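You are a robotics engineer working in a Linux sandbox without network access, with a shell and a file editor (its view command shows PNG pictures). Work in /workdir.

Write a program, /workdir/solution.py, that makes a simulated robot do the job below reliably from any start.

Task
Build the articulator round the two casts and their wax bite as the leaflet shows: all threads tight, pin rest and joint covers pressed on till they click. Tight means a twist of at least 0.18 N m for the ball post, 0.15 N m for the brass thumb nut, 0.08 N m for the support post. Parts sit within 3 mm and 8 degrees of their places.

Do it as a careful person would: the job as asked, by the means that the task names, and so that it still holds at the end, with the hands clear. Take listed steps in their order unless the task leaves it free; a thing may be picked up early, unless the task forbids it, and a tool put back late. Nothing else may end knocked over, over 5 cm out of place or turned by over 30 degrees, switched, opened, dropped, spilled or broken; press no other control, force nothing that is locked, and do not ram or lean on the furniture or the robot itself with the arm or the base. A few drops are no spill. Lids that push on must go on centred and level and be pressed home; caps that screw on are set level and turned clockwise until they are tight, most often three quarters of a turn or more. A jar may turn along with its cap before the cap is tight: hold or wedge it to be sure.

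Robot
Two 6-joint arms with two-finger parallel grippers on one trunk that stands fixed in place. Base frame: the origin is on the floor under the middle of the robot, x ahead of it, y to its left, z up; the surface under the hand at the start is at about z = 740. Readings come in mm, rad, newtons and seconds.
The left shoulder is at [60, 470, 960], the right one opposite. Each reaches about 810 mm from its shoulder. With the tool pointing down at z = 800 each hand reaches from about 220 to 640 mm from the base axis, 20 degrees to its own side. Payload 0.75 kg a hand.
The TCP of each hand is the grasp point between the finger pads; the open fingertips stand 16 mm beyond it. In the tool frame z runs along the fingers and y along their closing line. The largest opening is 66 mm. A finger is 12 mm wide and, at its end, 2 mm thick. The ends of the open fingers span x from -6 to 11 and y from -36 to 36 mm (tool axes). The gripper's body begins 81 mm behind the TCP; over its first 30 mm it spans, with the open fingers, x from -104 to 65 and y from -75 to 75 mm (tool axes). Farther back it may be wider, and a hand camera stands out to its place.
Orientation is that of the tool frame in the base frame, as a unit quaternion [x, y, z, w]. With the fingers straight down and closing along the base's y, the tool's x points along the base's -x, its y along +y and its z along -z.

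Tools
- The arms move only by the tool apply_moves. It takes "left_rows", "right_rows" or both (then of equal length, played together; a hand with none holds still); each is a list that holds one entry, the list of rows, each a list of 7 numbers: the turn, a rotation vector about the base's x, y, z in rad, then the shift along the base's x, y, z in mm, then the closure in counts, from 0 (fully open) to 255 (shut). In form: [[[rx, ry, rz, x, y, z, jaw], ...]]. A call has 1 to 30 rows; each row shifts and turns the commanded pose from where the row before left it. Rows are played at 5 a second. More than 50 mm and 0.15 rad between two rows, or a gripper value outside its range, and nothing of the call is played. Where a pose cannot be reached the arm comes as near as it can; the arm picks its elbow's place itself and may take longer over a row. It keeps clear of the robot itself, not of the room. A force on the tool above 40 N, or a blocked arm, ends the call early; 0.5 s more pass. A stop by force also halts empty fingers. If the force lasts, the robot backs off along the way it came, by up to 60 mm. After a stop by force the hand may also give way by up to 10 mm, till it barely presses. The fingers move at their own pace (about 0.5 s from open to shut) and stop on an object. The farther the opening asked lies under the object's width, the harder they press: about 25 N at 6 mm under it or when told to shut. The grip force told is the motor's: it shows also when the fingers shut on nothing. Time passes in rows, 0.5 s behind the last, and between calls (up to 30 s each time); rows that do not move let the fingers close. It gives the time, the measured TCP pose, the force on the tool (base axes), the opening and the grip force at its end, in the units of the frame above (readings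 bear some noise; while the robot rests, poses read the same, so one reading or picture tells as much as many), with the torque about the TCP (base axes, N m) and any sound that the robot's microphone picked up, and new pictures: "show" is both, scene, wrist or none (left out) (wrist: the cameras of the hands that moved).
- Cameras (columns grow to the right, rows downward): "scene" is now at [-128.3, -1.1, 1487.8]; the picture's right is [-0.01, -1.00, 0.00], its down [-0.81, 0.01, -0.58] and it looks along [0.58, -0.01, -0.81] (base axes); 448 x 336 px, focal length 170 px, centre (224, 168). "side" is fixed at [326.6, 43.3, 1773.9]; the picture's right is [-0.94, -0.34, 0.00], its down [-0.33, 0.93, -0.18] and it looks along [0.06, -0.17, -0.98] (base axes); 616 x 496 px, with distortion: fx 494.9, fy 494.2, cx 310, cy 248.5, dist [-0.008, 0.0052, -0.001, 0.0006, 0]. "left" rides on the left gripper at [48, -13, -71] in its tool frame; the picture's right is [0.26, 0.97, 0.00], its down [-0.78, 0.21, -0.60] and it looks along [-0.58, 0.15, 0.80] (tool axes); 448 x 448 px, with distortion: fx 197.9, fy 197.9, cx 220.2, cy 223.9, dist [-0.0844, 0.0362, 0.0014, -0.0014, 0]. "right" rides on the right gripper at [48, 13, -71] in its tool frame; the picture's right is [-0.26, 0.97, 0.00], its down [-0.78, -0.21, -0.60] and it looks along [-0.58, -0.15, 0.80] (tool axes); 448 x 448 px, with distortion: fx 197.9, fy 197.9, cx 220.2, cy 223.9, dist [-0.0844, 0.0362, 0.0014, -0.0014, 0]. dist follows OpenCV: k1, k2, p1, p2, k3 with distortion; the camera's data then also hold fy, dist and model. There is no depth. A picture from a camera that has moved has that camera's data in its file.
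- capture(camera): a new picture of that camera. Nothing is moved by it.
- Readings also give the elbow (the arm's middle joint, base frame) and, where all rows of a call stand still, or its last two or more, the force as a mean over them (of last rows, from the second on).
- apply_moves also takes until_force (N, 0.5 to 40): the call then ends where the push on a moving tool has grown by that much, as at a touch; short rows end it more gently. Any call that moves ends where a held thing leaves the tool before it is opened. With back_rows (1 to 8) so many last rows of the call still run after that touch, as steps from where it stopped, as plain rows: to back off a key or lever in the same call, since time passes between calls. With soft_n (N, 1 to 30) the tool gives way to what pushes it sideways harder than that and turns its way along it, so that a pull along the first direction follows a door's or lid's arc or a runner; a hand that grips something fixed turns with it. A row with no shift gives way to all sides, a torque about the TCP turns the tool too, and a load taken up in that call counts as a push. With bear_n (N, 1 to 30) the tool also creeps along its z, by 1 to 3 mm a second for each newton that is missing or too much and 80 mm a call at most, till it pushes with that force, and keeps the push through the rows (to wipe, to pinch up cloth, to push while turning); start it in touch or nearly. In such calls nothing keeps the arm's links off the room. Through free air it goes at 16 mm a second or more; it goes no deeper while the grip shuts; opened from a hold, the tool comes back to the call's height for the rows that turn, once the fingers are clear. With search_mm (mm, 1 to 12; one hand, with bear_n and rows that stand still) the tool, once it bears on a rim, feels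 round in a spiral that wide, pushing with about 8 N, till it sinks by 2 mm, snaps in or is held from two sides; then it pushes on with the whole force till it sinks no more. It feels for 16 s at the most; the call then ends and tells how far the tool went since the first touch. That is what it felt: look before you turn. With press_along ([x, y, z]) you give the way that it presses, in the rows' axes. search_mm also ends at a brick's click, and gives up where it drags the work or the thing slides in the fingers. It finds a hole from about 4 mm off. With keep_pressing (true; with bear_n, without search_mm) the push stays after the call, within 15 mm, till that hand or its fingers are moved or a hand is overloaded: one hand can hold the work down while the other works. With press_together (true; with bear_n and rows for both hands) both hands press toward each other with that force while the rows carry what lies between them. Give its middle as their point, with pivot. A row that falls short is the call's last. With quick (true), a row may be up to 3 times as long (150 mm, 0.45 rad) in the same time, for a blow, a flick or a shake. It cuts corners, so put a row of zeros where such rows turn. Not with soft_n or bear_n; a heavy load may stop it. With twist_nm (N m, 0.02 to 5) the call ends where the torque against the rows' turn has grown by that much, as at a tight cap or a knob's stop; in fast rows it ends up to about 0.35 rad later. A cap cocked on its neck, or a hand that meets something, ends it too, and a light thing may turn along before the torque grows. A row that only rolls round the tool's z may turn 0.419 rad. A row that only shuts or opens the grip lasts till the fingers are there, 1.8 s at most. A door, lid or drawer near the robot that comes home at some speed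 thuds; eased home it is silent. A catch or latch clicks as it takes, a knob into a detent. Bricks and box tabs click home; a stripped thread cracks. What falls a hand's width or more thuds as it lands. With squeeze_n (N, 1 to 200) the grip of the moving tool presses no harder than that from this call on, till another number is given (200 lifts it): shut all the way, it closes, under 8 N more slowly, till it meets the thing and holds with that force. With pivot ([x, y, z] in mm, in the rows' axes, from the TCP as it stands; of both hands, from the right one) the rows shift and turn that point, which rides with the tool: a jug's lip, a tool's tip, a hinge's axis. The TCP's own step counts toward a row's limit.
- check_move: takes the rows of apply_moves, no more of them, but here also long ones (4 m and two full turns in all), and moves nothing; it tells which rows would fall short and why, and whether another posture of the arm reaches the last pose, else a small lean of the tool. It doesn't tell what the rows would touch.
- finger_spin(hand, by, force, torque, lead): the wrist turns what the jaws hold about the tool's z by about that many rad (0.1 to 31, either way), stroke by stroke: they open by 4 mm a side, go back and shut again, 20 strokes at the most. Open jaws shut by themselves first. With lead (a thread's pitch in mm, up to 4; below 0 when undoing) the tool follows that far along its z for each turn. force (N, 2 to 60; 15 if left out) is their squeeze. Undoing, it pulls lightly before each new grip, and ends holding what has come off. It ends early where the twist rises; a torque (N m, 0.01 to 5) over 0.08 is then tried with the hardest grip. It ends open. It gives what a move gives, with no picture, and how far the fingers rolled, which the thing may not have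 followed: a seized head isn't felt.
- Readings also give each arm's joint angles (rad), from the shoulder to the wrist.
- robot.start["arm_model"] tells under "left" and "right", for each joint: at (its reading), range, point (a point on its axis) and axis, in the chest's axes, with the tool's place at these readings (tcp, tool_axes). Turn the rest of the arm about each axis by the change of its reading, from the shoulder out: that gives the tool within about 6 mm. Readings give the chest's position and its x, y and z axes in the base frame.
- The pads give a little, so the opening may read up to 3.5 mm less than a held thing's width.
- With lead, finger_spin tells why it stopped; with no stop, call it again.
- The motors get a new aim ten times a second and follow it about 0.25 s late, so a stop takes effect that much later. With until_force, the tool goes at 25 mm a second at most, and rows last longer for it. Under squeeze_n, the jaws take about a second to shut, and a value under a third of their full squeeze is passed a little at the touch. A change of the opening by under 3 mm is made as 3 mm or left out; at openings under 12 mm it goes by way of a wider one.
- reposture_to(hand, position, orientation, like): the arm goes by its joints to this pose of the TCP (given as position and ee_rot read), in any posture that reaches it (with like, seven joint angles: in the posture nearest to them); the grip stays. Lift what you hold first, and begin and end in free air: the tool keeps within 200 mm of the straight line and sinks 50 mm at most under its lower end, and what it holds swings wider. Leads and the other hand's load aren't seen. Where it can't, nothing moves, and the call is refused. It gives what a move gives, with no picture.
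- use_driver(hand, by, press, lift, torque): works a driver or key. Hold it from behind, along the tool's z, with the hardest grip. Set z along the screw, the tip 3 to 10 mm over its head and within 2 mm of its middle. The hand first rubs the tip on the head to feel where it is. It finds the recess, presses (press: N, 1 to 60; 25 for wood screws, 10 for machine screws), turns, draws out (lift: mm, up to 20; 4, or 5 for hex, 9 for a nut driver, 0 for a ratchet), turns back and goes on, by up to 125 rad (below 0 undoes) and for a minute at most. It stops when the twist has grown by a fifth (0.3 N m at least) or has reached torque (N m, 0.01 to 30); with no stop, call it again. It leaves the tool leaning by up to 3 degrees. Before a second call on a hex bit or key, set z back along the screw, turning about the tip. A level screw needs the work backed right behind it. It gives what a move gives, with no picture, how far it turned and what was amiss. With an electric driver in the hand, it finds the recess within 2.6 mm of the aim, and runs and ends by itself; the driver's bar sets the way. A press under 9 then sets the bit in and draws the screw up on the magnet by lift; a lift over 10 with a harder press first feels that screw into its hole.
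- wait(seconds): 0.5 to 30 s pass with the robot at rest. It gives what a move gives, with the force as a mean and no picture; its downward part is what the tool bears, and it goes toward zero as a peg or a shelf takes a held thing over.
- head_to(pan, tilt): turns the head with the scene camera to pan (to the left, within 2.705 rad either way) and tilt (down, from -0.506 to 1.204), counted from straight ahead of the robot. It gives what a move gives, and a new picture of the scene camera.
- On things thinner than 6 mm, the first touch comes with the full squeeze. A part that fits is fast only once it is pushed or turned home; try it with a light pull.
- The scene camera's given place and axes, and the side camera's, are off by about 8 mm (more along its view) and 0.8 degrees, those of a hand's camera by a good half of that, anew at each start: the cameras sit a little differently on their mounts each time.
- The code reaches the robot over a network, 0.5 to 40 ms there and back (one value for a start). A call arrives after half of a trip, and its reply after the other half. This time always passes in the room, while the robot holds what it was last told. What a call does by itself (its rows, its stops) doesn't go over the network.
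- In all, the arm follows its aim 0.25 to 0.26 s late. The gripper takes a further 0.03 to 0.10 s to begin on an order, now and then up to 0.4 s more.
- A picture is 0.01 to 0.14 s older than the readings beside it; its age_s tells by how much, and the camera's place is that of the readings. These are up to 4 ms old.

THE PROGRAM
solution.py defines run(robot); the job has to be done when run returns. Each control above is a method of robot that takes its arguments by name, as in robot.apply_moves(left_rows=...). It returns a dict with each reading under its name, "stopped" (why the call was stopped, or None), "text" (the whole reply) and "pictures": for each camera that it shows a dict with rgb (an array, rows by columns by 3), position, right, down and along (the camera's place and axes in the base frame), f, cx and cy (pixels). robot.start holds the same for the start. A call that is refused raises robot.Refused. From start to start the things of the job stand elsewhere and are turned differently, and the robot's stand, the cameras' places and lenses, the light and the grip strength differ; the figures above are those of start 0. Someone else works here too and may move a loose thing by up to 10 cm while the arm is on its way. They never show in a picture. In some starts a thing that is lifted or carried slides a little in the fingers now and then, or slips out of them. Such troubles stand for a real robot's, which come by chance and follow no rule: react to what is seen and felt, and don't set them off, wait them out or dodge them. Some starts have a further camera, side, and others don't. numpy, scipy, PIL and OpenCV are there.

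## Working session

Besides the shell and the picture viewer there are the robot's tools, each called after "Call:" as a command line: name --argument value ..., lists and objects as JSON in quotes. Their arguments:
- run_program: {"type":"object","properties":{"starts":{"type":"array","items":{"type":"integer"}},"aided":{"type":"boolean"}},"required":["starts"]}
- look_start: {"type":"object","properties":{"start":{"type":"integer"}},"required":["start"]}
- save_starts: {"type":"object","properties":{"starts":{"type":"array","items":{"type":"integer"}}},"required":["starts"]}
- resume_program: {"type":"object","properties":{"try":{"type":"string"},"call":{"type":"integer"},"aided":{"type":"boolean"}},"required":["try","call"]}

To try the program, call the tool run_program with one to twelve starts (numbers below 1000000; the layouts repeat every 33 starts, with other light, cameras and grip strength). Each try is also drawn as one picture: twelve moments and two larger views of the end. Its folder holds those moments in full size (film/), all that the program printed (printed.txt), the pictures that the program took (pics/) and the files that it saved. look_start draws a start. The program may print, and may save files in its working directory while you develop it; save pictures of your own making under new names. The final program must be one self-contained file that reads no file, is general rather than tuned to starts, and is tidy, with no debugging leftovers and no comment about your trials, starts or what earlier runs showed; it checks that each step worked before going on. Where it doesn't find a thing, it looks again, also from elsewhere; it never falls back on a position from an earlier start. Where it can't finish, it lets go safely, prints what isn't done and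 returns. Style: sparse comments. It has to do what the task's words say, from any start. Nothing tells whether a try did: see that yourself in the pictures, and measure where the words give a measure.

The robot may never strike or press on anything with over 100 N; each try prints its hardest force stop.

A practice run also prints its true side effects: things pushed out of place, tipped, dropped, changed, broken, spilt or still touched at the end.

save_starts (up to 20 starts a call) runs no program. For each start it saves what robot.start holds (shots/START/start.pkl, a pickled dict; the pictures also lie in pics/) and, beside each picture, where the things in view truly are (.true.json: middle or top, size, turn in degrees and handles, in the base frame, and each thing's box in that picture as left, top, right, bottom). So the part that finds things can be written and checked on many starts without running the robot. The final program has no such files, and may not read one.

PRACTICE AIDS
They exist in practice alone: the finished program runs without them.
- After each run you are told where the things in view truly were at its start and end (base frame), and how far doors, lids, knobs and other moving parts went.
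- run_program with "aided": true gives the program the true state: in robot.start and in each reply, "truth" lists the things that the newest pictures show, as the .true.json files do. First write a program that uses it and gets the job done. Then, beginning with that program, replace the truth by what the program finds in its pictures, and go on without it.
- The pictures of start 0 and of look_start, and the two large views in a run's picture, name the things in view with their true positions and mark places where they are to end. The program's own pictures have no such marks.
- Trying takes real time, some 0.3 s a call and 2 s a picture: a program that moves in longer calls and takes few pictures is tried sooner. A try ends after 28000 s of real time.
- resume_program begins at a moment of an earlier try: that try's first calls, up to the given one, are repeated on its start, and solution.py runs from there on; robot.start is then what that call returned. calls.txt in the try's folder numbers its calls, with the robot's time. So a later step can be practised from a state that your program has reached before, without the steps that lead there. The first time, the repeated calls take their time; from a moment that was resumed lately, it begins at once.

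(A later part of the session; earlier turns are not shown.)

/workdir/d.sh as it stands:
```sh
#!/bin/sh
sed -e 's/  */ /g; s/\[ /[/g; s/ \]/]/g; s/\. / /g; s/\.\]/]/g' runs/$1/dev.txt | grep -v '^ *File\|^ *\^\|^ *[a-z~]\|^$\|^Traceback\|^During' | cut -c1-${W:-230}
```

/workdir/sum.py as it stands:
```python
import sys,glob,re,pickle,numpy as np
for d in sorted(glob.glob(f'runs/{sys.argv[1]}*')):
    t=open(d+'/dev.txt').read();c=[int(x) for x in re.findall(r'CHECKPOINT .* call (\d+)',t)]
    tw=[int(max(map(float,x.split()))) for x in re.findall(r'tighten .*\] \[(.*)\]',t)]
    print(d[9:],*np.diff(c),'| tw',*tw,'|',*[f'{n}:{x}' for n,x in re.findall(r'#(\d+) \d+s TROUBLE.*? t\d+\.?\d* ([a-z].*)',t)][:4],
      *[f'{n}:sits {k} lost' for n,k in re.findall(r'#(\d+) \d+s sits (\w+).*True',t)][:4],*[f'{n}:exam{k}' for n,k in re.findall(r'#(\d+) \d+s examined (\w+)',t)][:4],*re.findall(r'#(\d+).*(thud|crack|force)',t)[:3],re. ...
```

Call:
run_program --starts '[153,154,156,157,158,160,161,163,164,138,152,135]'

```text
start 153: the program ran to its end; ended at 133 s after 50 calls; force stops 0; side effects: none; picture: runs/046_start153/film.png
truly, at the start (base frame, mm): articulator base middle [515.0, -151.0, 794.0], turned -61.0 degrees; pillar middle [528.0, 185.0, 781.0], turned -90.0 degrees; pillar middle [476.0, 185.0, 781.0], turned -90.0 degrees; cross bar middle [396.0, 59.0, 746.0], turned -74.0 degrees; green mounting plate middle [380.0, -415.0, 747.0], turned -90.0 degrees; plaster block middle [558.0, -324.0, 751.0], turned -89.0 degrees; lower cast middle [455.0, -396.0, 752.0], turned -101.0 degrees; wax bite middle [354.0, -308.0, 745.0], turned -106.0 degrees; upper cast middle [451.0, -301.0, 754.0], turned -92.0 degrees; plaster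 block middle [494.0, -531.0, 751.0], turned -65.0 degrees; red mounting plate middle [592.0, -418.0, 756.0], turned -96.0 degrees; upper arm middle [547.0, 63.0, 751.0], turned -98.0 degrees; guide pin middle [579.0, 186.0, 812.0], turned -90.0 degrees; ball post middle [326.0, -89.0, 758.0], turned -83.0 degrees; ball post middle [376.0, -59.0, 758.0], turned -94.0 degrees; pin rest middle [342.0, -236.0, 748.0], turned -96.0 degrees
truly, at the end (base frame, mm): articulator base middle [515.0, -151.0, 794.0], turned -61.0 degrees; pillar middle [528.0, 185.0, 781.0], turned -90.0 degrees; pillar middle [476.0, 185.0, 781.0], turned -90.0 degrees; cross bar middle [396.0, 59.0, 746.0], turned -74.0 degrees; green mounting plate middle [380.0, -415.0, 747.0], turned -90.0 degrees; plaster block middle [558.0, -324.0, 751.0], turned -89.0 degrees; lower cast middle [455.0, -396.0, 752.0], turned -101.0 degrees; wax bite middle [354.0, -308.0, 745.0], turned -106.0 degrees; upper cast middle [451.0, -301.0, 754.0], turned -92.0 degrees; plaster block middle [494.0, -531.0, 751.0], turned -65.0 degrees; red mounting plate middle [592.0, -418.0, 756.0], turned -96.0 degrees; upper arm middle [547.0, 63.0, 751.0], turned -98.0 degrees; guide pin middle [579.0, 186.0, 812.0], turned -90.0 degrees; ball post middle [376.0, -59.0, 758.0], turned -94.0 degrees; pin rest middle [342.0, -236.0, 748.0], turned -96.0 degrees; brass thumb nut middle [317.0, -442.0, 747.0], turned -83.0 degrees
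['some parts were not found at step 0'] 50 calls 17 cpu

start 154: the program ran to its end; ended at 2082 s after 904 calls; force stops 0; side effects: none; picture: runs/046_start154/film.png
truly, at the start (base frame, mm): articulator base middle [504.0, -157.0, 794.0], turned -85.0 degrees; pillar middle [528.0, 185.0, 781.0], turned -90.0 degrees; pillar middle [476.0, 185.0, 781.0], turned -90.0 degrees; cross bar middle [409.0, 25.0, 746.0], turned -114.0 degrees; green mounting plate middle [333.0, -439.0, 747.0], turned -100.0 degrees; plaster block middle [565.0, -330.0, 751.0], turned -104.0 degrees; lower cast middle [486.0, -418.0, 752.0], turned -97.0 degrees; wax bite middle [357.0, -316.0, 745.0], turned -112.0 degrees; upper cast middle [460.0, -328.0, 754.0], turned -94.0 degrees; plaster block middle [477.0, -503.0, 751.0], turned -72.0 degrees; red mounting plate middle [582.0, -427.0, 756.0], turned -70.0 degrees; upper arm middle [563.0, 53.0, 751.0], turned -88.0 degrees; guide pin middle [579.0, 186.0, 812.0], turned -90.0 degrees; ball post middle [373.0, -99.0, 758.0], turned -75.0 degrees; ball post middle [380.0, -164.0, 758.0], turned -56.0 degrees; pin rest middle [320.0, -222.0, 748.0], turned -100.0 degrees
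truly, at the end (base frame, mm): articulator base middle [372.0, -112.0, 794.0], turned -115.0 degrees; pillar middle [409.0, -190.0, 790.0], turned 147.0 degrees; pillar middle [455.0, -90.0, 790.0], turned -161.0 degrees; cross bar middle [432.0, -139.0, 831.0], turned -115.0 degrees; green mounting plate middle [373.0, -113.0, 762.0], turned -115.0 degrees; plaster block middle [373.0, -114.0, 844.0], turned -116.0 degrees; lower cast middle [374.0, -114.0, 794.0], turned -115.0 degrees; wax bite middle [369.0, -112.0, 807.0], turned -115.0 degrees; upper cast middle [373.0, -114.0, 823.0], turned -115.0 degrees; plaster block middle [373.0, -113.0, 776.0], turned -115.0 degrees; red mounting plate middle [373.0, -113.0, 866.0], turned -115.0 degrees; upper arm middle [374.0, -113.0, 871.0], turned -115.0 degrees; guide pin middle [317.0, -87.0, 837.0], turned -112.0 degrees; ball post middle [455.0, -90.0, 855.0], turned -76.0 degrees; ball post middle [409.0, -190.0, 855.0], turned -46.0 degrees; pin rest middle [317.0, -87.0, 763.0], turned -140.0 degrees
[] 904 calls 97 cpu

start 156: the program ran to its end; ended at 2019 s after 881 calls; force stops 0; side effects: none; picture: runs/046_start156/film.png
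truly, at the start (base frame, mm): articulator base middle [485.0, -186.0, 794.0], turned -91.0 degrees; pillar middle [528.0, 185.0, 781.0], turned -90.0 degrees; pillar middle [476.0, 185.0, 781.0], turned -90.0 degrees; cross bar middle [379.0, 57.0, 746.0], turned -117.0 degrees; green mounting plate middle [325.0, -396.0, 747.0], turned -91.0 degrees; plaster block middle [566.0, -324.0, 751.0], turned -77.0 degrees; lower cast middle [495.0, -433.0, 752.0], turned -95.0 degrees; wax bite middle [374.0, -318.0, 745.0], turned -81.0 degrees; upper cast middle [459.0, -335.0, 754.0], turned -93.0 degrees; plaster block middle [511.0, -541.0, 751.0], turned -80.0 degrees; red mounting plate middle [615.0, -415.0, 756.0], turned -92.0 degrees; upper arm middle [557.0, 2.0, 751.0], turned -103.0 degrees; guide pin middle [579.0, 186.0, 812.0], turned -90.0 degrees; ball post middle [394.0, -80.0, 758.0], turned -94.0 degrees; ball post middle [334.0, -83.0, 758.0], turned -75.0 degrees; pin rest middle [326.0, -179.0, 748.0], turned -102.0 degrees
truly, at the end (base frame, mm): articulator base middle [369.0, -95.0, 794.0], turned -126.0 degrees; pillar middle [391.0, -178.0, 790.0], turned -127.0 degrees; pillar middle [456.0, -89.0, 790.0], turned -157.0 degrees; cross bar middle [424.0, -134.0, 831.0], turned -126.0 degrees; green mounting plate middle [370.0, -96.0, 762.0], turned -127.0 degrees; plaster block middle [371.0, -96.0, 844.0], turned -129.0 degrees; lower cast middle [371.0, -96.0, 794.0], turned -131.0 degrees; wax bite middle [367.0, -93.0, 807.0], turned -131.0 degrees; upper cast middle [371.0, -96.0, 823.0], turned -130.0 degrees; plaster block middle [370.0, -96.0, 776.0], turned -129.0 degrees; red mounting plate middle [371.0, -97.0, 866.0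], turned -129.0 degrees; upper arm middle [372.0, -97.0, 871.0], turned -126.0 degrees; guide pin middle [321.0, -59.0, 837.0], turned -131.0 degrees; ball post middle [391.0, -179.0, 855.0], turned -96.0 degrees; ball post middle [455.0, -89.0, 855.0], turned -143.0 degrees; pin rest middle [320.0, -60.0, 763.0], turned -138.0 degrees
[] 881 calls 97 cpu

start 157: the program ran to its end; ended at 1939 s after 827 calls; force stops 0; side effects: none; picture: runs/046_start157/film.png
truly, at the start (base frame, mm): articulator base middle [490.0, -185.0, 794.0], turned -90.0 degrees; pillar middle [528.0, 185.0, 781.0], turned -90.0 degrees; pillar middle [476.0, 185.0, 781.0], turned -90.0 degrees; cross bar middle [357.0, 89.0, 746.0], turned -65.0 degrees; green mounting plate middle [412.0, -395.0, 747.0], turned -95.0 degrees; plaster block middle [577.0, -334.0, 751.0], turned -91.0 degrees; lower cast middle [496.0, -420.0, 752.0], turned -98.0 degrees; wax bite middle [354.0, -290.0, 745.0], turned -81.0 degrees; upper cast middle [485.0, -313.0, 754.0], turned -67.0 degrees; plaster block middle [487.0, -514.0, 751.0], turned -72.0 degrees; red mounting plate middle [615.0, -436.0, 756.0], turned -97.0 degrees; upper arm middle [523.0, -21.0, 751.0], turned -93.0 degrees; guide pin middle [579.0, 186.0, 812.0], turned -90.0 degrees; ball post middle [408.0, -28.0, 758.0], turned -102.0 degrees; ball post middle [337.0, -85.0, 758.0], turned -62.0 degrees; pin rest middle [350.0, -220.0, 748.0], turned -100.0 degrees
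truly, at the end (base frame, mm): articulator base middle [364.0, -100.0, 794.0], turned -130.0 degrees; pillar middle [380.0, -185.0, 790.0], turned 159.0 degrees; pillar middle [450.0, -100.0, 790.0], turned -159.0 degrees; cross bar middle [415.0, -141.0, 831.0], turned -130.0 degrees; green mounting plate middle [365.0, -101.0, 762.0], turned 50.0 degrees; plaster block middle [365.0, -101.0, 844.0], turned -131.0 degrees; lower cast middle [365.0, -102.0, 794.0], turned -132.0 degrees; wax bite middle [362.0, -98.0, 807.0], turned -132.0 degrees; upper cast middle [365.0, -102.0, 823.0], turned -132.0 degrees; plaster block middle [365.0, -101.0, 776.0], turned -131.0 degrees; red mounting plate middle [365.0, -101.0, 866.0], turned 48.0 degrees; upper arm middle [366.0, -101.0, 871.0], turned -130.0 degrees; guide pin middle [317.0, -61.0, 837.0], turned -130.0 degrees; ball post middle [380.0, -184.0, 855.0], turned -138.0 degrees; ball post middle [450.0, -100.0, 855.0], turned -103.0 degrees; pin rest middle [318.0, -61.0, 763.0], turned -171.0 degrees
[] 827 calls 91 cpu

start 158: the program ran to its end; ended at 2093 s after 895 calls; force stops 0; side effects: none; picture: runs/046_start158/film.png
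truly, at the start (base frame, mm): articulator base middle [583.0, -137.0, 794.0], turned -75.0 degrees; pillar middle [528.0, 185.0, 781.0], turned -90.0 degrees; pillar middle [476.0, 185.0, 781.0], turned -90.0 degrees; cross bar middle [356.0, 74.0, 746.0], turned -102.0 degrees; green mounting plate middle [341.0, -434.0, 747.0], turned -70.0 degrees; plaster block middle [572.0, -324.0, 751.0], turned -99.0 degrees; lower cast middle [485.0, -408.0, 752.0], turned -95.0 degrees; wax bite middle [353.0, -248.0, 745.0], turned -127.0 degrees; upper cast middle [472.0, -330.0, 754.0], turned -83.0 degrees; plaster block middle [492.0, -493.0, 751.0], turned -98.0 degrees; red mounting plate middle [579.0, -424.0, 756.0], turned -98.0 degrees; upper arm middle [521.0, 43.0, 751.0], turned -87.0 degrees; guide pin middle [579.0, 186.0, 812.0], turned -90.0 degrees; ball post middle [404.0, -55.0, 758.0], turned -103.0 degrees; ball post middle [393.0, -171.0, 758.0], turned -85.0 degrees; pin rest middle [448.0, -156.0, 748.0], turned -85.0 degrees
truly, at the end (base frame, mm): articulator base middle [378.0, -119.0, 794.0], turned -106.0 degrees; pillar middle [426.0, -191.0, 790.0], turned -134.0 degrees; pillar middle [457.0, -86.0, 790.0], turned -154.0 degrees; cross bar middle [441.0, -138.0, 831.0], turned -107.0 degrees; green mounting plate middle [379.0, -120.0, 762.0], turned -108.0 degrees; plaster block middle [379.0, -120.0, 844.0], turned -106.0 degrees; lower cast middle [379.0, -120.0, 794.0], turned -111.0 degrees; wax bite middle [375.0, -118.0, 807.0], turned -110.0 degrees; upper cast middle [379.0, -120.0, 823.0], turned -108.0 degrees; plaster block middle [379.0, -120.0, 776.0], turned -109.0 degrees; red mounting plate middle [379.0, -119.0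, 866.0], turned -107.0 degrees; upper arm middle [381.0, -119.0, 871.0], turned -107.0 degrees; guide pin middle [320.0, -102.0, 837.0], turned -104.0 degrees; ball post middle [426.0, -191.0, 855.0], turned -148.0 degrees; ball post middle [457.0, -86.0, 855.0], turned -40.0 degrees; pin rest middle [320.0, -102.0, 763.0], turned -128.0 degrees
[] 895 calls 98 cpu

start 160: the program ran to its end; ended at 2195 s after 951 calls; force stops 0; side effects: none; picture: runs/046_start160/film.png
truly, at the start (base frame, mm): articulator base middle [520.0, -157.0, 794.0], turned -96.0 degrees; pillar middle [528.0, 185.0, 781.0], turned -90.0 degrees; pillar middle [476.0, 185.0, 781.0], turned -90.0 degrees; cross bar middle [342.0, 67.0, 746.0], turned -112.0 degrees; green mounting plate middle [363.0, -455.0, 747.0], turned -108.0 degrees; plaster block middle [582.0, -336.0, 751.0], turned -97.0 degrees; lower cast middle [477.0, -425.0, 752.0], turned -75.0 degrees; wax bite middle [347.0, -338.0, 745.0], turned -126.0 degrees; upper cast middle [487.0, -330.0, 754.0], turned -82.0 degrees; plaster block middle [506.0, -515.0, 751.0], turned -111.0 degrees; red mounting plate middle [628.0, -444.0, 756.0], turned -123.0 degrees; upper arm middle [515.0, 39.0, 751.0], turned -58.0 degrees; guide pin middle [579.0, 186.0, 812.0], turned -90.0 degrees; ball post middle [346.0, -96.0, 758.0], turned -70.0 degrees; ball post middle [314.0, -159.0, 758.0], turned -89.0 degrees; pin rest middle [385.0, -232.0, 748.0], turned -101.0 degrees
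truly, at the end (base frame, mm): articulator base middle [361.0, -102.0, 794.0], turned -132.0 degrees; pillar middle [374.0, -186.0, 790.0], turned -147.0 degrees; pillar middle [447.0, -105.0, 790.0], turned -166.0 degrees; cross bar middle [410.0, -146.0, 831.0], turned -132.0 degrees; green mounting plate middle [362.0, -103.0, 762.0], turned -133.0 degrees; plaster block middle [362.0, -102.0, 844.0], turned -133.0 degrees; lower cast middle [363.0, -103.0, 794.0], turned -135.0 degrees; wax bite middle [359.0, -99.0, 807.0], turned -134.0 degrees; upper cast middle [363.0, -102.0, 823.0], turned -134.0 degrees; plaster block middle [362.0, -103.0, 776.0], turned -134.0 degrees; red mounting plate middle [363.0, -102.0, 866.0], turned -133.0 degrees; upper arm middle [365.0, -103.0, 871.0], turned -132.0 degrees; guide pin middle [317.0, -61.0, 837.0], turned -133.0 degrees; ball post middle [447.0, -105.0, 855.0], turned -102.0 degrees; ball post middle [374.0, -187.0, 855.0], turned -125.0 degrees; pin rest middle [316.0, -61.0, 763.0], turned -138.0 degrees
[] 951 calls 109 cpu

start 161: the program ran to its end; ended at 2061 s after 908 calls; force stops 0; side effects: none; picture: runs/046_start161/film.png
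truly, at the start (base frame, mm): articulator base middle [500.0, -150.0, 794.0], turned -81.0 degrees; pillar middle [528.0, 185.0, 781.0], turned -90.0 degrees; pillar middle [476.0, 185.0, 781.0], turned -90.0 degrees; cross bar middle [368.0, 50.0, 746.0], turned -78.0 degrees; green mounting plate middle [352.0, -420.0, 747.0], turned -100.0 degrees; plaster block middle [570.0, -320.0, 751.0], turned -90.0 degrees; lower cast middle [492.0, -427.0, 752.0], turned -78.0 degrees; wax bite middle [390.0, -287.0, 745.0], turned -60.0 degrees; upper cast middle [498.0, -294.0, 754.0], turned -86.0 degrees; plaster block middle [511.0, -536.0, 751.0], turned -96.0 degrees; red mounting plate middle [609.0, -444.0, 756.0], turned -80.0 degrees; upper arm middle [543.0, 63.0, 751.0], turned -80.0 degrees; guide pin middle [579.0, 186.0, 812.0], turned -90.0 degrees; ball post middle [317.0, -88.0, 758.0], turned -99.0 degrees; ball post middle [373.0, -109.0, 758.0], turned -63.0 degrees; pin rest middle [327.0, -175.0, 748.0], turned -99.0 degrees
truly, at the end (base frame, mm): articulator base middle [389.0, -96.0, 794.0], turned -126.0 degrees; pillar middle [410.0, -180.0, 790.0], turned -155.0 degrees; pillar middle [474.0, -91.0, 790.0], turned -154.0 degrees; cross bar middle [443.0, -135.0, 831.0], turned -126.0 degrees; green mounting plate middle [390.0, -97.0, 762.0], turned -125.0 degrees; plaster block middle [390.0, -96.0, 844.0], turned -126.0 degrees; lower cast middle [389.0, -97.0, 794.0], turned -125.0 degrees; wax bite middle [386.0, -94.0, 807.0], turned -126.0 degrees; upper cast middle [390.0, -96.0, 823.0], turned -126.0 degrees; plaster block middle [389.0, -97.0, 776.0], turned -125.0 degrees; red mounting plate middle [390.0, -97.0, 866.0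], turned -127.0 degrees; upper arm middle [392.0, -97.0, 871.0], turned -126.0 degrees; guide pin middle [341.0, -60.0, 837.0], turned -128.0 degrees; ball post middle [475.0, -91.0, 855.0], turned -132.0 degrees; ball post middle [410.0, -180.0, 855.0], turned -41.0 degrees; pin rest middle [340.0, -61.0, 763.0], turned -173.0 degrees
[] 908 calls 113 cpu

start 163: the program ran to its end; ended at 2152 s after 924 calls; force stops 0; side effects: none; picture: runs/046_start163/film.png
truly, at the start (base frame, mm): articulator base middle [530.0, -123.0, 794.0], turned -94.0 degrees; pillar middle [528.0, 185.0, 781.0], turned -90.0 degrees; pillar middle [476.0, 185.0, 781.0], turned -90.0 degrees; cross bar middle [362.0, 52.0, 746.0], turned -93.0 degrees; green mounting plate middle [363.0, -403.0, 747.0], turned -76.0 degrees; plaster block middle [580.0, -253.0, 751.0], turned -95.0 degrees; lower cast middle [470.0, -409.0, 752.0], turned -88.0 degrees; wax bite middle [337.0, -292.0, 745.0], turned -88.0 degrees; upper cast middle [473.0, -286.0, 754.0], turned -65.0 degrees; plaster block middle [460.0, -518.0, 751.0], turned -121.0 degrees; red mounting plate middle [558.0, -379.0, 756.0], turned -94.0 degrees; upper arm middle [503.0, 74.0, 751.0], turned -98.0 degrees; guide pin middle [579.0, 186.0, 812.0], turned -90.0 degrees; ball post middle [339.0, -98.0, 758.0], turned -91.0 degrees; ball post middle [319.0, -151.0, 758.0], turned -75.0 degrees; pin rest middle [380.0, -189.0, 748.0], turned -65.0 degrees
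truly, at the end (base frame, mm): articulator base middle [388.0, -112.0, 794.0], turned -122.0 degrees; pillar middle [416.0, -193.0, 790.0], turned -149.0 degrees; pillar middle [474.0, -100.0, 790.0], turned -169.0 degrees; cross bar middle [444.0, -146.0, 831.0], turned -122.0 degrees; green mounting plate middle [390.0, -113.0, 762.0], turned -122.0 degrees; plaster block middle [390.0, -114.0, 844.0], turned -123.0 degrees; lower cast middle [390.0, -113.0, 794.0], turned -123.0 degrees; wax bite middle [386.0, -111.0, 807.0], turned -122.0 degrees; upper cast middle [390.0, -114.0, 823.0], turned -122.0 degrees; plaster block middle [390.0, -113.0, 776.0], turned -122.0 degrees; red mounting plate middle [389.0, -114.0, 866.0], turned -123.0 degrees; upper arm middle [391.0, -114.0, 871.0], turned -122.0 degrees; guide pin middle [337.0, -81.0, 837.0], turned -110.0 degrees; ball post middle [416.0, -194.0, 855.0], turned -101.0 degrees; ball post middle [474.0, -100.0, 855.0], turned -98.0 degrees; pin rest middle [337.0, -80.0, 763.0], turned -64.0 degrees
[] 924 calls 103 cpu

start 164: the program ran to its end; ended at 2138 s after 906 calls; force stops 0; side effects: none; picture: runs/046_start164/film.png
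truly, at the start (base frame, mm): articulator base middle [497.0, -160.0, 794.0], turned -84.0 degrees; pillar middle [528.0, 185.0, 781.0], turned -90.0 degrees; pillar middle [476.0, 185.0, 781.0], turned -90.0 degrees; cross bar middle [379.0, 45.0, 746.0], turned -115.0 degrees; green mounting plate middle [378.0, -446.0, 747.0], turned -91.0 degrees; plaster block middle [556.0, -313.0, 751.0], turned -103.0 degrees; lower cast middle [451.0, -396.0, 752.0], turned -90.0 degrees; wax bite middle [382.0, -337.0, 745.0], turned -97.0 degrees; upper cast middle [460.0, -300.0, 754.0], turned -105.0 degrees; plaster block middle [455.0, -542.0, 751.0], turned -114.0 degrees; red mounting plate middle [569.0, -397.0, 756.0], turned -87.0 degrees; upper arm middle [562.0, 16.0, 751.0], turned -91.0 degrees; guide pin middle [579.0, 186.0, 812.0], turned -90.0 degrees; ball post middle [333.0, -102.0, 758.0], turned -107.0 degrees; ball post middle [363.0, -154.0, 758.0], turned -58.0 degrees; pin rest middle [354.0, -242.0, 748.0], turned -62.0 degrees
truly, at the end (base frame, mm): articulator base middle [378.0, -99.0, 794.0], turned -125.0 degrees; pillar middle [400.0, -182.0, 790.0], turned -112.0 degrees; pillar middle [464.0, -93.0, 790.0], turned -157.0 degrees; cross bar middle [432.0, -137.0, 831.0], turned -126.0 degrees; green mounting plate middle [379.0, -101.0, 762.0], turned -126.0 degrees; plaster block middle [378.0, -101.0, 844.0], turned -125.0 degrees; lower cast middle [379.0, -101.0, 794.0], turned -126.0 degrees; wax bite middle [375.0, -98.0, 807.0], turned -126.0 degrees; upper cast middle [378.0, -101.0, 823.0], turned -125.0 degrees; plaster block middle [379.0, -101.0, 776.0], turned -126.0 degrees; red mounting plate middle [378.0, -101.0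, 866.0], turned -126.0 degrees; upper arm middle [379.0, -101.0, 871.0], turned -125.0 degrees; guide pin middle [328.0, -65.0, 837.0], turned -128.0 degrees; ball post middle [464.0, -93.0, 855.0], turned -90.0 degrees; ball post middle [400.0, -183.0, 855.0], turned -41.0 degrees; pin rest middle [328.0, -65.0, 763.0], turned -133.0 degrees
[] 906 calls 94 cpu

start 138: the program ran to its end; ended at 1874 s after 678 calls; force stops 0; side effects: none; picture: runs/046_start138/film.png
truly, at the start (base frame, mm): articulator base middle [481.0, -137.0, 794.0], turned -95.0 degrees; pillar middle [528.0, 185.0, 781.0], turned -90.0 degrees; pillar middle [476.0, 185.0, 781.0], turned -90.0 degrees; cross bar middle [405.0, 30.0, 746.0], turned -111.0 degrees; green mounting plate middle [340.0, -409.0, 747.0], turned -61.0 degrees; plaster block middle [647.0, -207.0, 751.0], turned -92.0 degrees; lower cast middle [452.0, -428.0, 752.0], turned -88.0 degrees; wax bite middle [375.0, -320.0, 745.0], turned -90.0 degrees; upper cast middle [470.0, -329.0, 754.0], turned -108.0 degrees; plaster block middle [442.0, -530.0, 751.0], turned -104.0 degrees; red mounting plate middle [571.0, -422.0, 756.0], turned -83.0 degrees; upper arm middle [576.0, 29.0, 751.0], turned -90.0 degrees; guide pin middle [579.0, 186.0, 812.0], turned -90.0 degrees; ball post middle [314.0, -96.0, 758.0], turned -82.0 degrees; ball post middle [335.0, -171.0, 758.0], turned -104.0 degrees; pin rest middle [336.0, -245.0, 748.0], turned -95.0 degrees
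truly, at the end (base frame, mm): articulator base middle [372.0, -116.0, 794.0], turned -122.0 degrees; pillar middle [400.0, -198.0, 790.0], turned -152.0 degrees; pillar middle [457.0, -104.0, 790.0], turned -170.0 degrees; cross bar middle [428.0, -150.0, 831.0], turned -121.0 degrees; green mounting plate middle [374.0, -117.0, 762.0], turned -122.0 degrees; plaster block middle [697.0, -202.0, 752.0], turned -49.0 degrees; lower cast middle [374.0, -117.0, 794.0], turned -122.0 degrees; wax bite middle [370.0, -114.0, 807.0], turned -122.0 degrees; upper cast middle [374.0, -116.0, 823.0], turned -122.0 degrees; plaster block middle [374.0, -117.0, 776.0], turned -122.0 degrees; red mounting plate middle [571.0, -422.0, 756.0], turned -83.0 degrees; upper arm middle [576.0, 29.0, 751.0], turned -90.0 degrees; guide pin middle [579.0, 186.0, 812.0], turned -90.0 degrees; ball post middle [457.0, -104.0, 855.0], turned -69.0 degrees; ball post middle [400.0, -197.0, 855.0], turned -126.0 degrees; pin rest middle [320.0, -84.0, 763.0], turned -124.0 degrees
['the plaster could not be gripped at step 11'] 678 calls 133 cpu

start 152: the program ran to its end; ended at 2215 s after 964 calls; force stops 0; side effects: none; picture: runs/046_start152/film.png
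truly, at the start (base frame, mm): articulator base middle [517.0, -197.0, 794.0], turned -85.0 degrees; pillar middle [528.0, 185.0, 781.0], turned -90.0 degrees; pillar middle [476.0, 185.0, 781.0], turned -90.0 degrees; cross bar middle [429.0, 15.0, 746.0], turned -61.0 degrees; green mounting plate middle [323.0, -411.0, 747.0], turned -90.0 degrees; plaster block middle [560.0, -334.0, 751.0], turned -89.0 degrees; lower cast middle [475.0, -415.0, 752.0], turned -90.0 degrees; wax bite middle [389.0, -330.0, 745.0], turned -94.0 degrees; upper cast middle [463.0, -338.0, 754.0], turned -95.0 degrees; plaster block middle [491.0, -531.0, 751.0], turned -98.0 degrees; red mounting plate middle [629.0, -448.0, 756.0], turned -73.0 degrees; upper arm middle [582.0, 40.0, 751.0], turned -83.0 degrees; guide pin middle [579.0, 186.0, 812.0], turned -90.0 degrees; ball post middle [347.0, -91.0, 758.0], turned -56.0 degrees; ball post middle [352.0, -148.0, 758.0], turned -90.0 degrees; pin rest middle [315.0, -245.0, 748.0], turned -89.0 degrees
truly, at the end (base frame, mm): articulator base middle [358.0, -99.0, 794.0], turned -128.0 degrees; pillar middle [377.0, -183.0, 790.0], turned -172.0 degrees; pillar middle [445.0, -97.0, 790.0], turned -159.0 degrees; cross bar middle [410.0, -140.0, 831.0], turned -128.0 degrees; green mounting plate middle [360.0, -100.0, 762.0], turned -128.0 degrees; plaster block middle [360.0, -100.0, 844.0], turned -130.0 degrees; lower cast middle [360.0, -101.0, 794.0], turned -128.0 degrees; wax bite middle [357.0, -98.0, 807.0], turned -129.0 degrees; upper cast middle [360.0, -101.0, 823.0], turned -129.0 degrees; plaster block middle [360.0, -101.0, 776.0], turned -128.0 degrees; red mounting plate middle [360.0, -101.0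, 866.0], turned 50.0 degrees; upper arm middle [361.0, -101.0, 871.0], turned -129.0 degrees; guide pin middle [312.0, -61.0, 837.0], turned -124.0 degrees; ball post middle [377.0, -183.0, 855.0], turned -79.0 degrees; ball post middle [445.0, -96.0, 855.0], turned -125.0 degrees; pin rest middle [311.0, -62.0, 763.0], turned -140.0 degrees
[] 964 calls 98 cpu

start 135: the program ran to its end; ended at 2077 s after 894 calls; force stops 0; side effects: none; picture: runs/046_start135/film.png
truly, at the start (base frame, mm): articulator base middle [493.0, -157.0, 794.0], turned -83.0 degrees; pillar middle [528.0, 185.0, 781.0], turned -90.0 degrees; pillar middle [476.0, 185.0, 781.0], turned -90.0 degrees; cross bar middle [392.0, 41.0, 746.0], turned -127.0 degrees; green mounting plate middle [372.0, -412.0, 747.0], turned -88.0 degrees; plaster block middle [557.0, -294.0, 751.0], turned -60.0 degrees; lower cast middle [469.0, -402.0, 752.0], turned -99.0 degrees; wax bite middle [362.0, -324.0, 745.0], turned -102.0 degrees; upper cast middle [443.0, -302.0, 754.0], turned -91.0 degrees; plaster block middle [506.0, -526.0, 751.0], turned -112.0 degrees; red mounting plate middle [552.0, -400.0, 756.0], turned -115.0 degrees; upper arm middle [579.0, 35.0, 751.0], turned -76.0 degrees; guide pin middle [579.0, 186.0, 812.0], turned -90.0 degrees; ball post middle [334.0, -59.0, 758.0], turned -92.0 degrees; ball post middle [359.0, -145.0, 758.0], turned -127.0 degrees; pin rest middle [354.0, -254.0, 748.0], turned -101.0 degrees
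truly, at the end (base frame, mm): articulator base middle [385.0, -134.0, 794.0], turned -105.0 degrees; pillar middle [434.0, -204.0, 790.0], turned -136.0 degrees; pillar middle [463.0, -98.0, 790.0], turned -167.0 degrees; cross bar middle [448.0, -150.0, 831.0], turned -105.0 degrees; green mounting plate middle [386.0, -135.0, 762.0], turned -105.0 degrees; plaster block middle [384.0, -135.0, 844.0], turned -105.0 degrees; lower cast middle [385.0, -135.0, 794.0], turned -106.0 degrees; wax bite middle [381.0, -134.0, 807.0], turned -106.0 degrees; upper cast middle [385.0, -136.0, 823.0], turned -105.0 degrees; plaster block middle [386.0, -135.0, 776.0], turned -106.0 degrees; red mounting plate middle [384.0, -135.0, 866.0], turned -105.0 degrees; upper arm middle [387.0, -135.0, 871.0], turned -105.0 degrees; guide pin middle [326.0, -118.0, 837.0], turned -172.0 degrees; ball post middle [435.0, -204.0, 855.0], turned -158.0 degrees; ball post middle [463.0, -98.0, 855.0], turned -130.0 degrees; pin rest middle [326.0, -118.0, 763.0], turned -168.0 degrees
[] 894 calls 101 cpu
```

```bash
cd /workdir; python sum.py 046
```

```text
start135 26 71 47 39 77 73 17 19 19 17 15 21 18 52 168 75 80 19 21 | tw 27 24 26 15 | 
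start138 37 79 41 19 76 69 17 20 17 17 12 | tw 28 24 | 435:the plaster slipped out 523:the plaster could not be gripped 573:the plaster could not be gripped 623:the plaster could not be gripped 486:examplaster 490:examplaster 494:examplaster 536:examplaster 
start152 18 78 31 185 92 74 19 17 17 18 15 17 22 34 113 71 77 23 19 | tw 17 27 31 24 16 | 255:the bar would not go on 
start153 | tw | ['pillar'] []
start154 20 85 41 39 94 72 19 19 15 18 18 13 63 39 130 85 74 20 20 | tw 4 25 31 18 36 15 | 486:the red slipped out 495:examred 513:examred ('485', 'thud') 
start156 30 75 44 29 79 76 23 19 16 19 17 17 20 35 175 66 77 24 20 | tw 23 30 24 16 | 
start157 31 68 30 37 73 73 20 18 17 19 18 22 17 34 145 73 76 19 17 | tw 29 26 17 17 | 
start158 20 122 48 29 72 75 21 16 20 17 16 17 21 38 140 90 74 19 20 | tw 27 24 21 15 | 91:the base slipped out 
start160 19 113 40 27 99 87 18 22 22 16 14 14 20 57 142 71 76 27 20 | tw 4 28 9 29 25 13 | 
start161 43 101 46 26 76 71 33 18 15 20 18 16 22 26 115 77 90 27 22 | tw 26 25 23 16 | 
start163 20 102 43 30 70 91 25 20 18 15 58 14 20 32 148 77 74 21 26 | tw 26 21 25 29 17 | 62:the ball slipped out 462:the upper slipped out 587:the nut slipped out 71:examball 469:examupper 475:examupper 492:examupper ('586', 'thud') 
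start164 37 118 42 23 95 71 19 19 15 16 14 15 19 37 105 81 117 19 20 | tw 19 33 28 28 17 | 758:the pin slipped out 771:exampin 775:exampin 779:exampin 
```

```bash
cd /workdir; ls; wc -l src/*.py; cat mk.sh; cat e.sh
```

```text
ba.py
ba5b.pkl
base0.py
cams5.pkl
ctl0.py
ctl1.py
ctl2.py
ctl3.py
ctl4.py
d.sh
dev.py
devtail.py
e.sh
ed.py
ends.py
err5.pkl
errfit.py
errfit2.py
ex10.py
ex11.py
ex12.py
ex13.py
ex2.py
ex3.py
ex4.py
ex5.py
ex6.py
ex7.py
ex8.py
ex9.py
ex_common.py
finger.pkl
fitfinger.py
fitfinger2.py
geo.py
kin.py
lay.py
logr.py
mk.sh
o1
o2
p.py
p1.py
p2.py
p3.py
p4.py
p5.py
p6.py
pal.py
pics
rect.py
refine.py
runs
shapes_dev.py
shots
solution.py
src
src_021
src_024
src_027
src_029
src_030
src_039
src_043
src_046
start0
sum.py
sv.py
t1.py
t10.py
t11.py
t12.py
t13.py
t14.py
t15.py
t16.py
t17.py
t18.py
t19.py
t2.py
t20.py
t21.py
t22.py
t23.py
t24.py
t25.py
t26.py
t27.py
t28.py
t29.py
t3.out
t3.py
t30.py
t31.py
t32.py
t33.py
t34.py
t35.py
t36.py
t37.py
t38.py
t39.py
t4.py
t40.py
t41.py
t42.py
t5.py
t6.py
t7.py
t8.py
t9.py
v
vu.py
   116 src/a_geometry.py
    91 src/b_solids.py
   101 src/c_parts.py
   263 src/d_picture.py
   133 src/e_arm.py
   328 src/f_belief.py
   239 src/g_finder.py
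   192 src/h_planner.py
   163 src/i_rig.py
   215 src/j_handling.py
   607 src/k_job.py
  2448 total
cat src/[a-z]_*.py devtail.py $1 > solution.py && python -c "import runpy;runpy.run_path('solution.py')['run']"
#!/bin/sh
W=400 ./d.sh $1 | sed 's/ fit//; s/stopped in row//; s/the commanded pose is now the measured one//; s/^#\([0-9]*\) [0-9]*s/\1/; s/ lean/ l/; s/TRUE/T/' | cut -c1-${W:-150}
```

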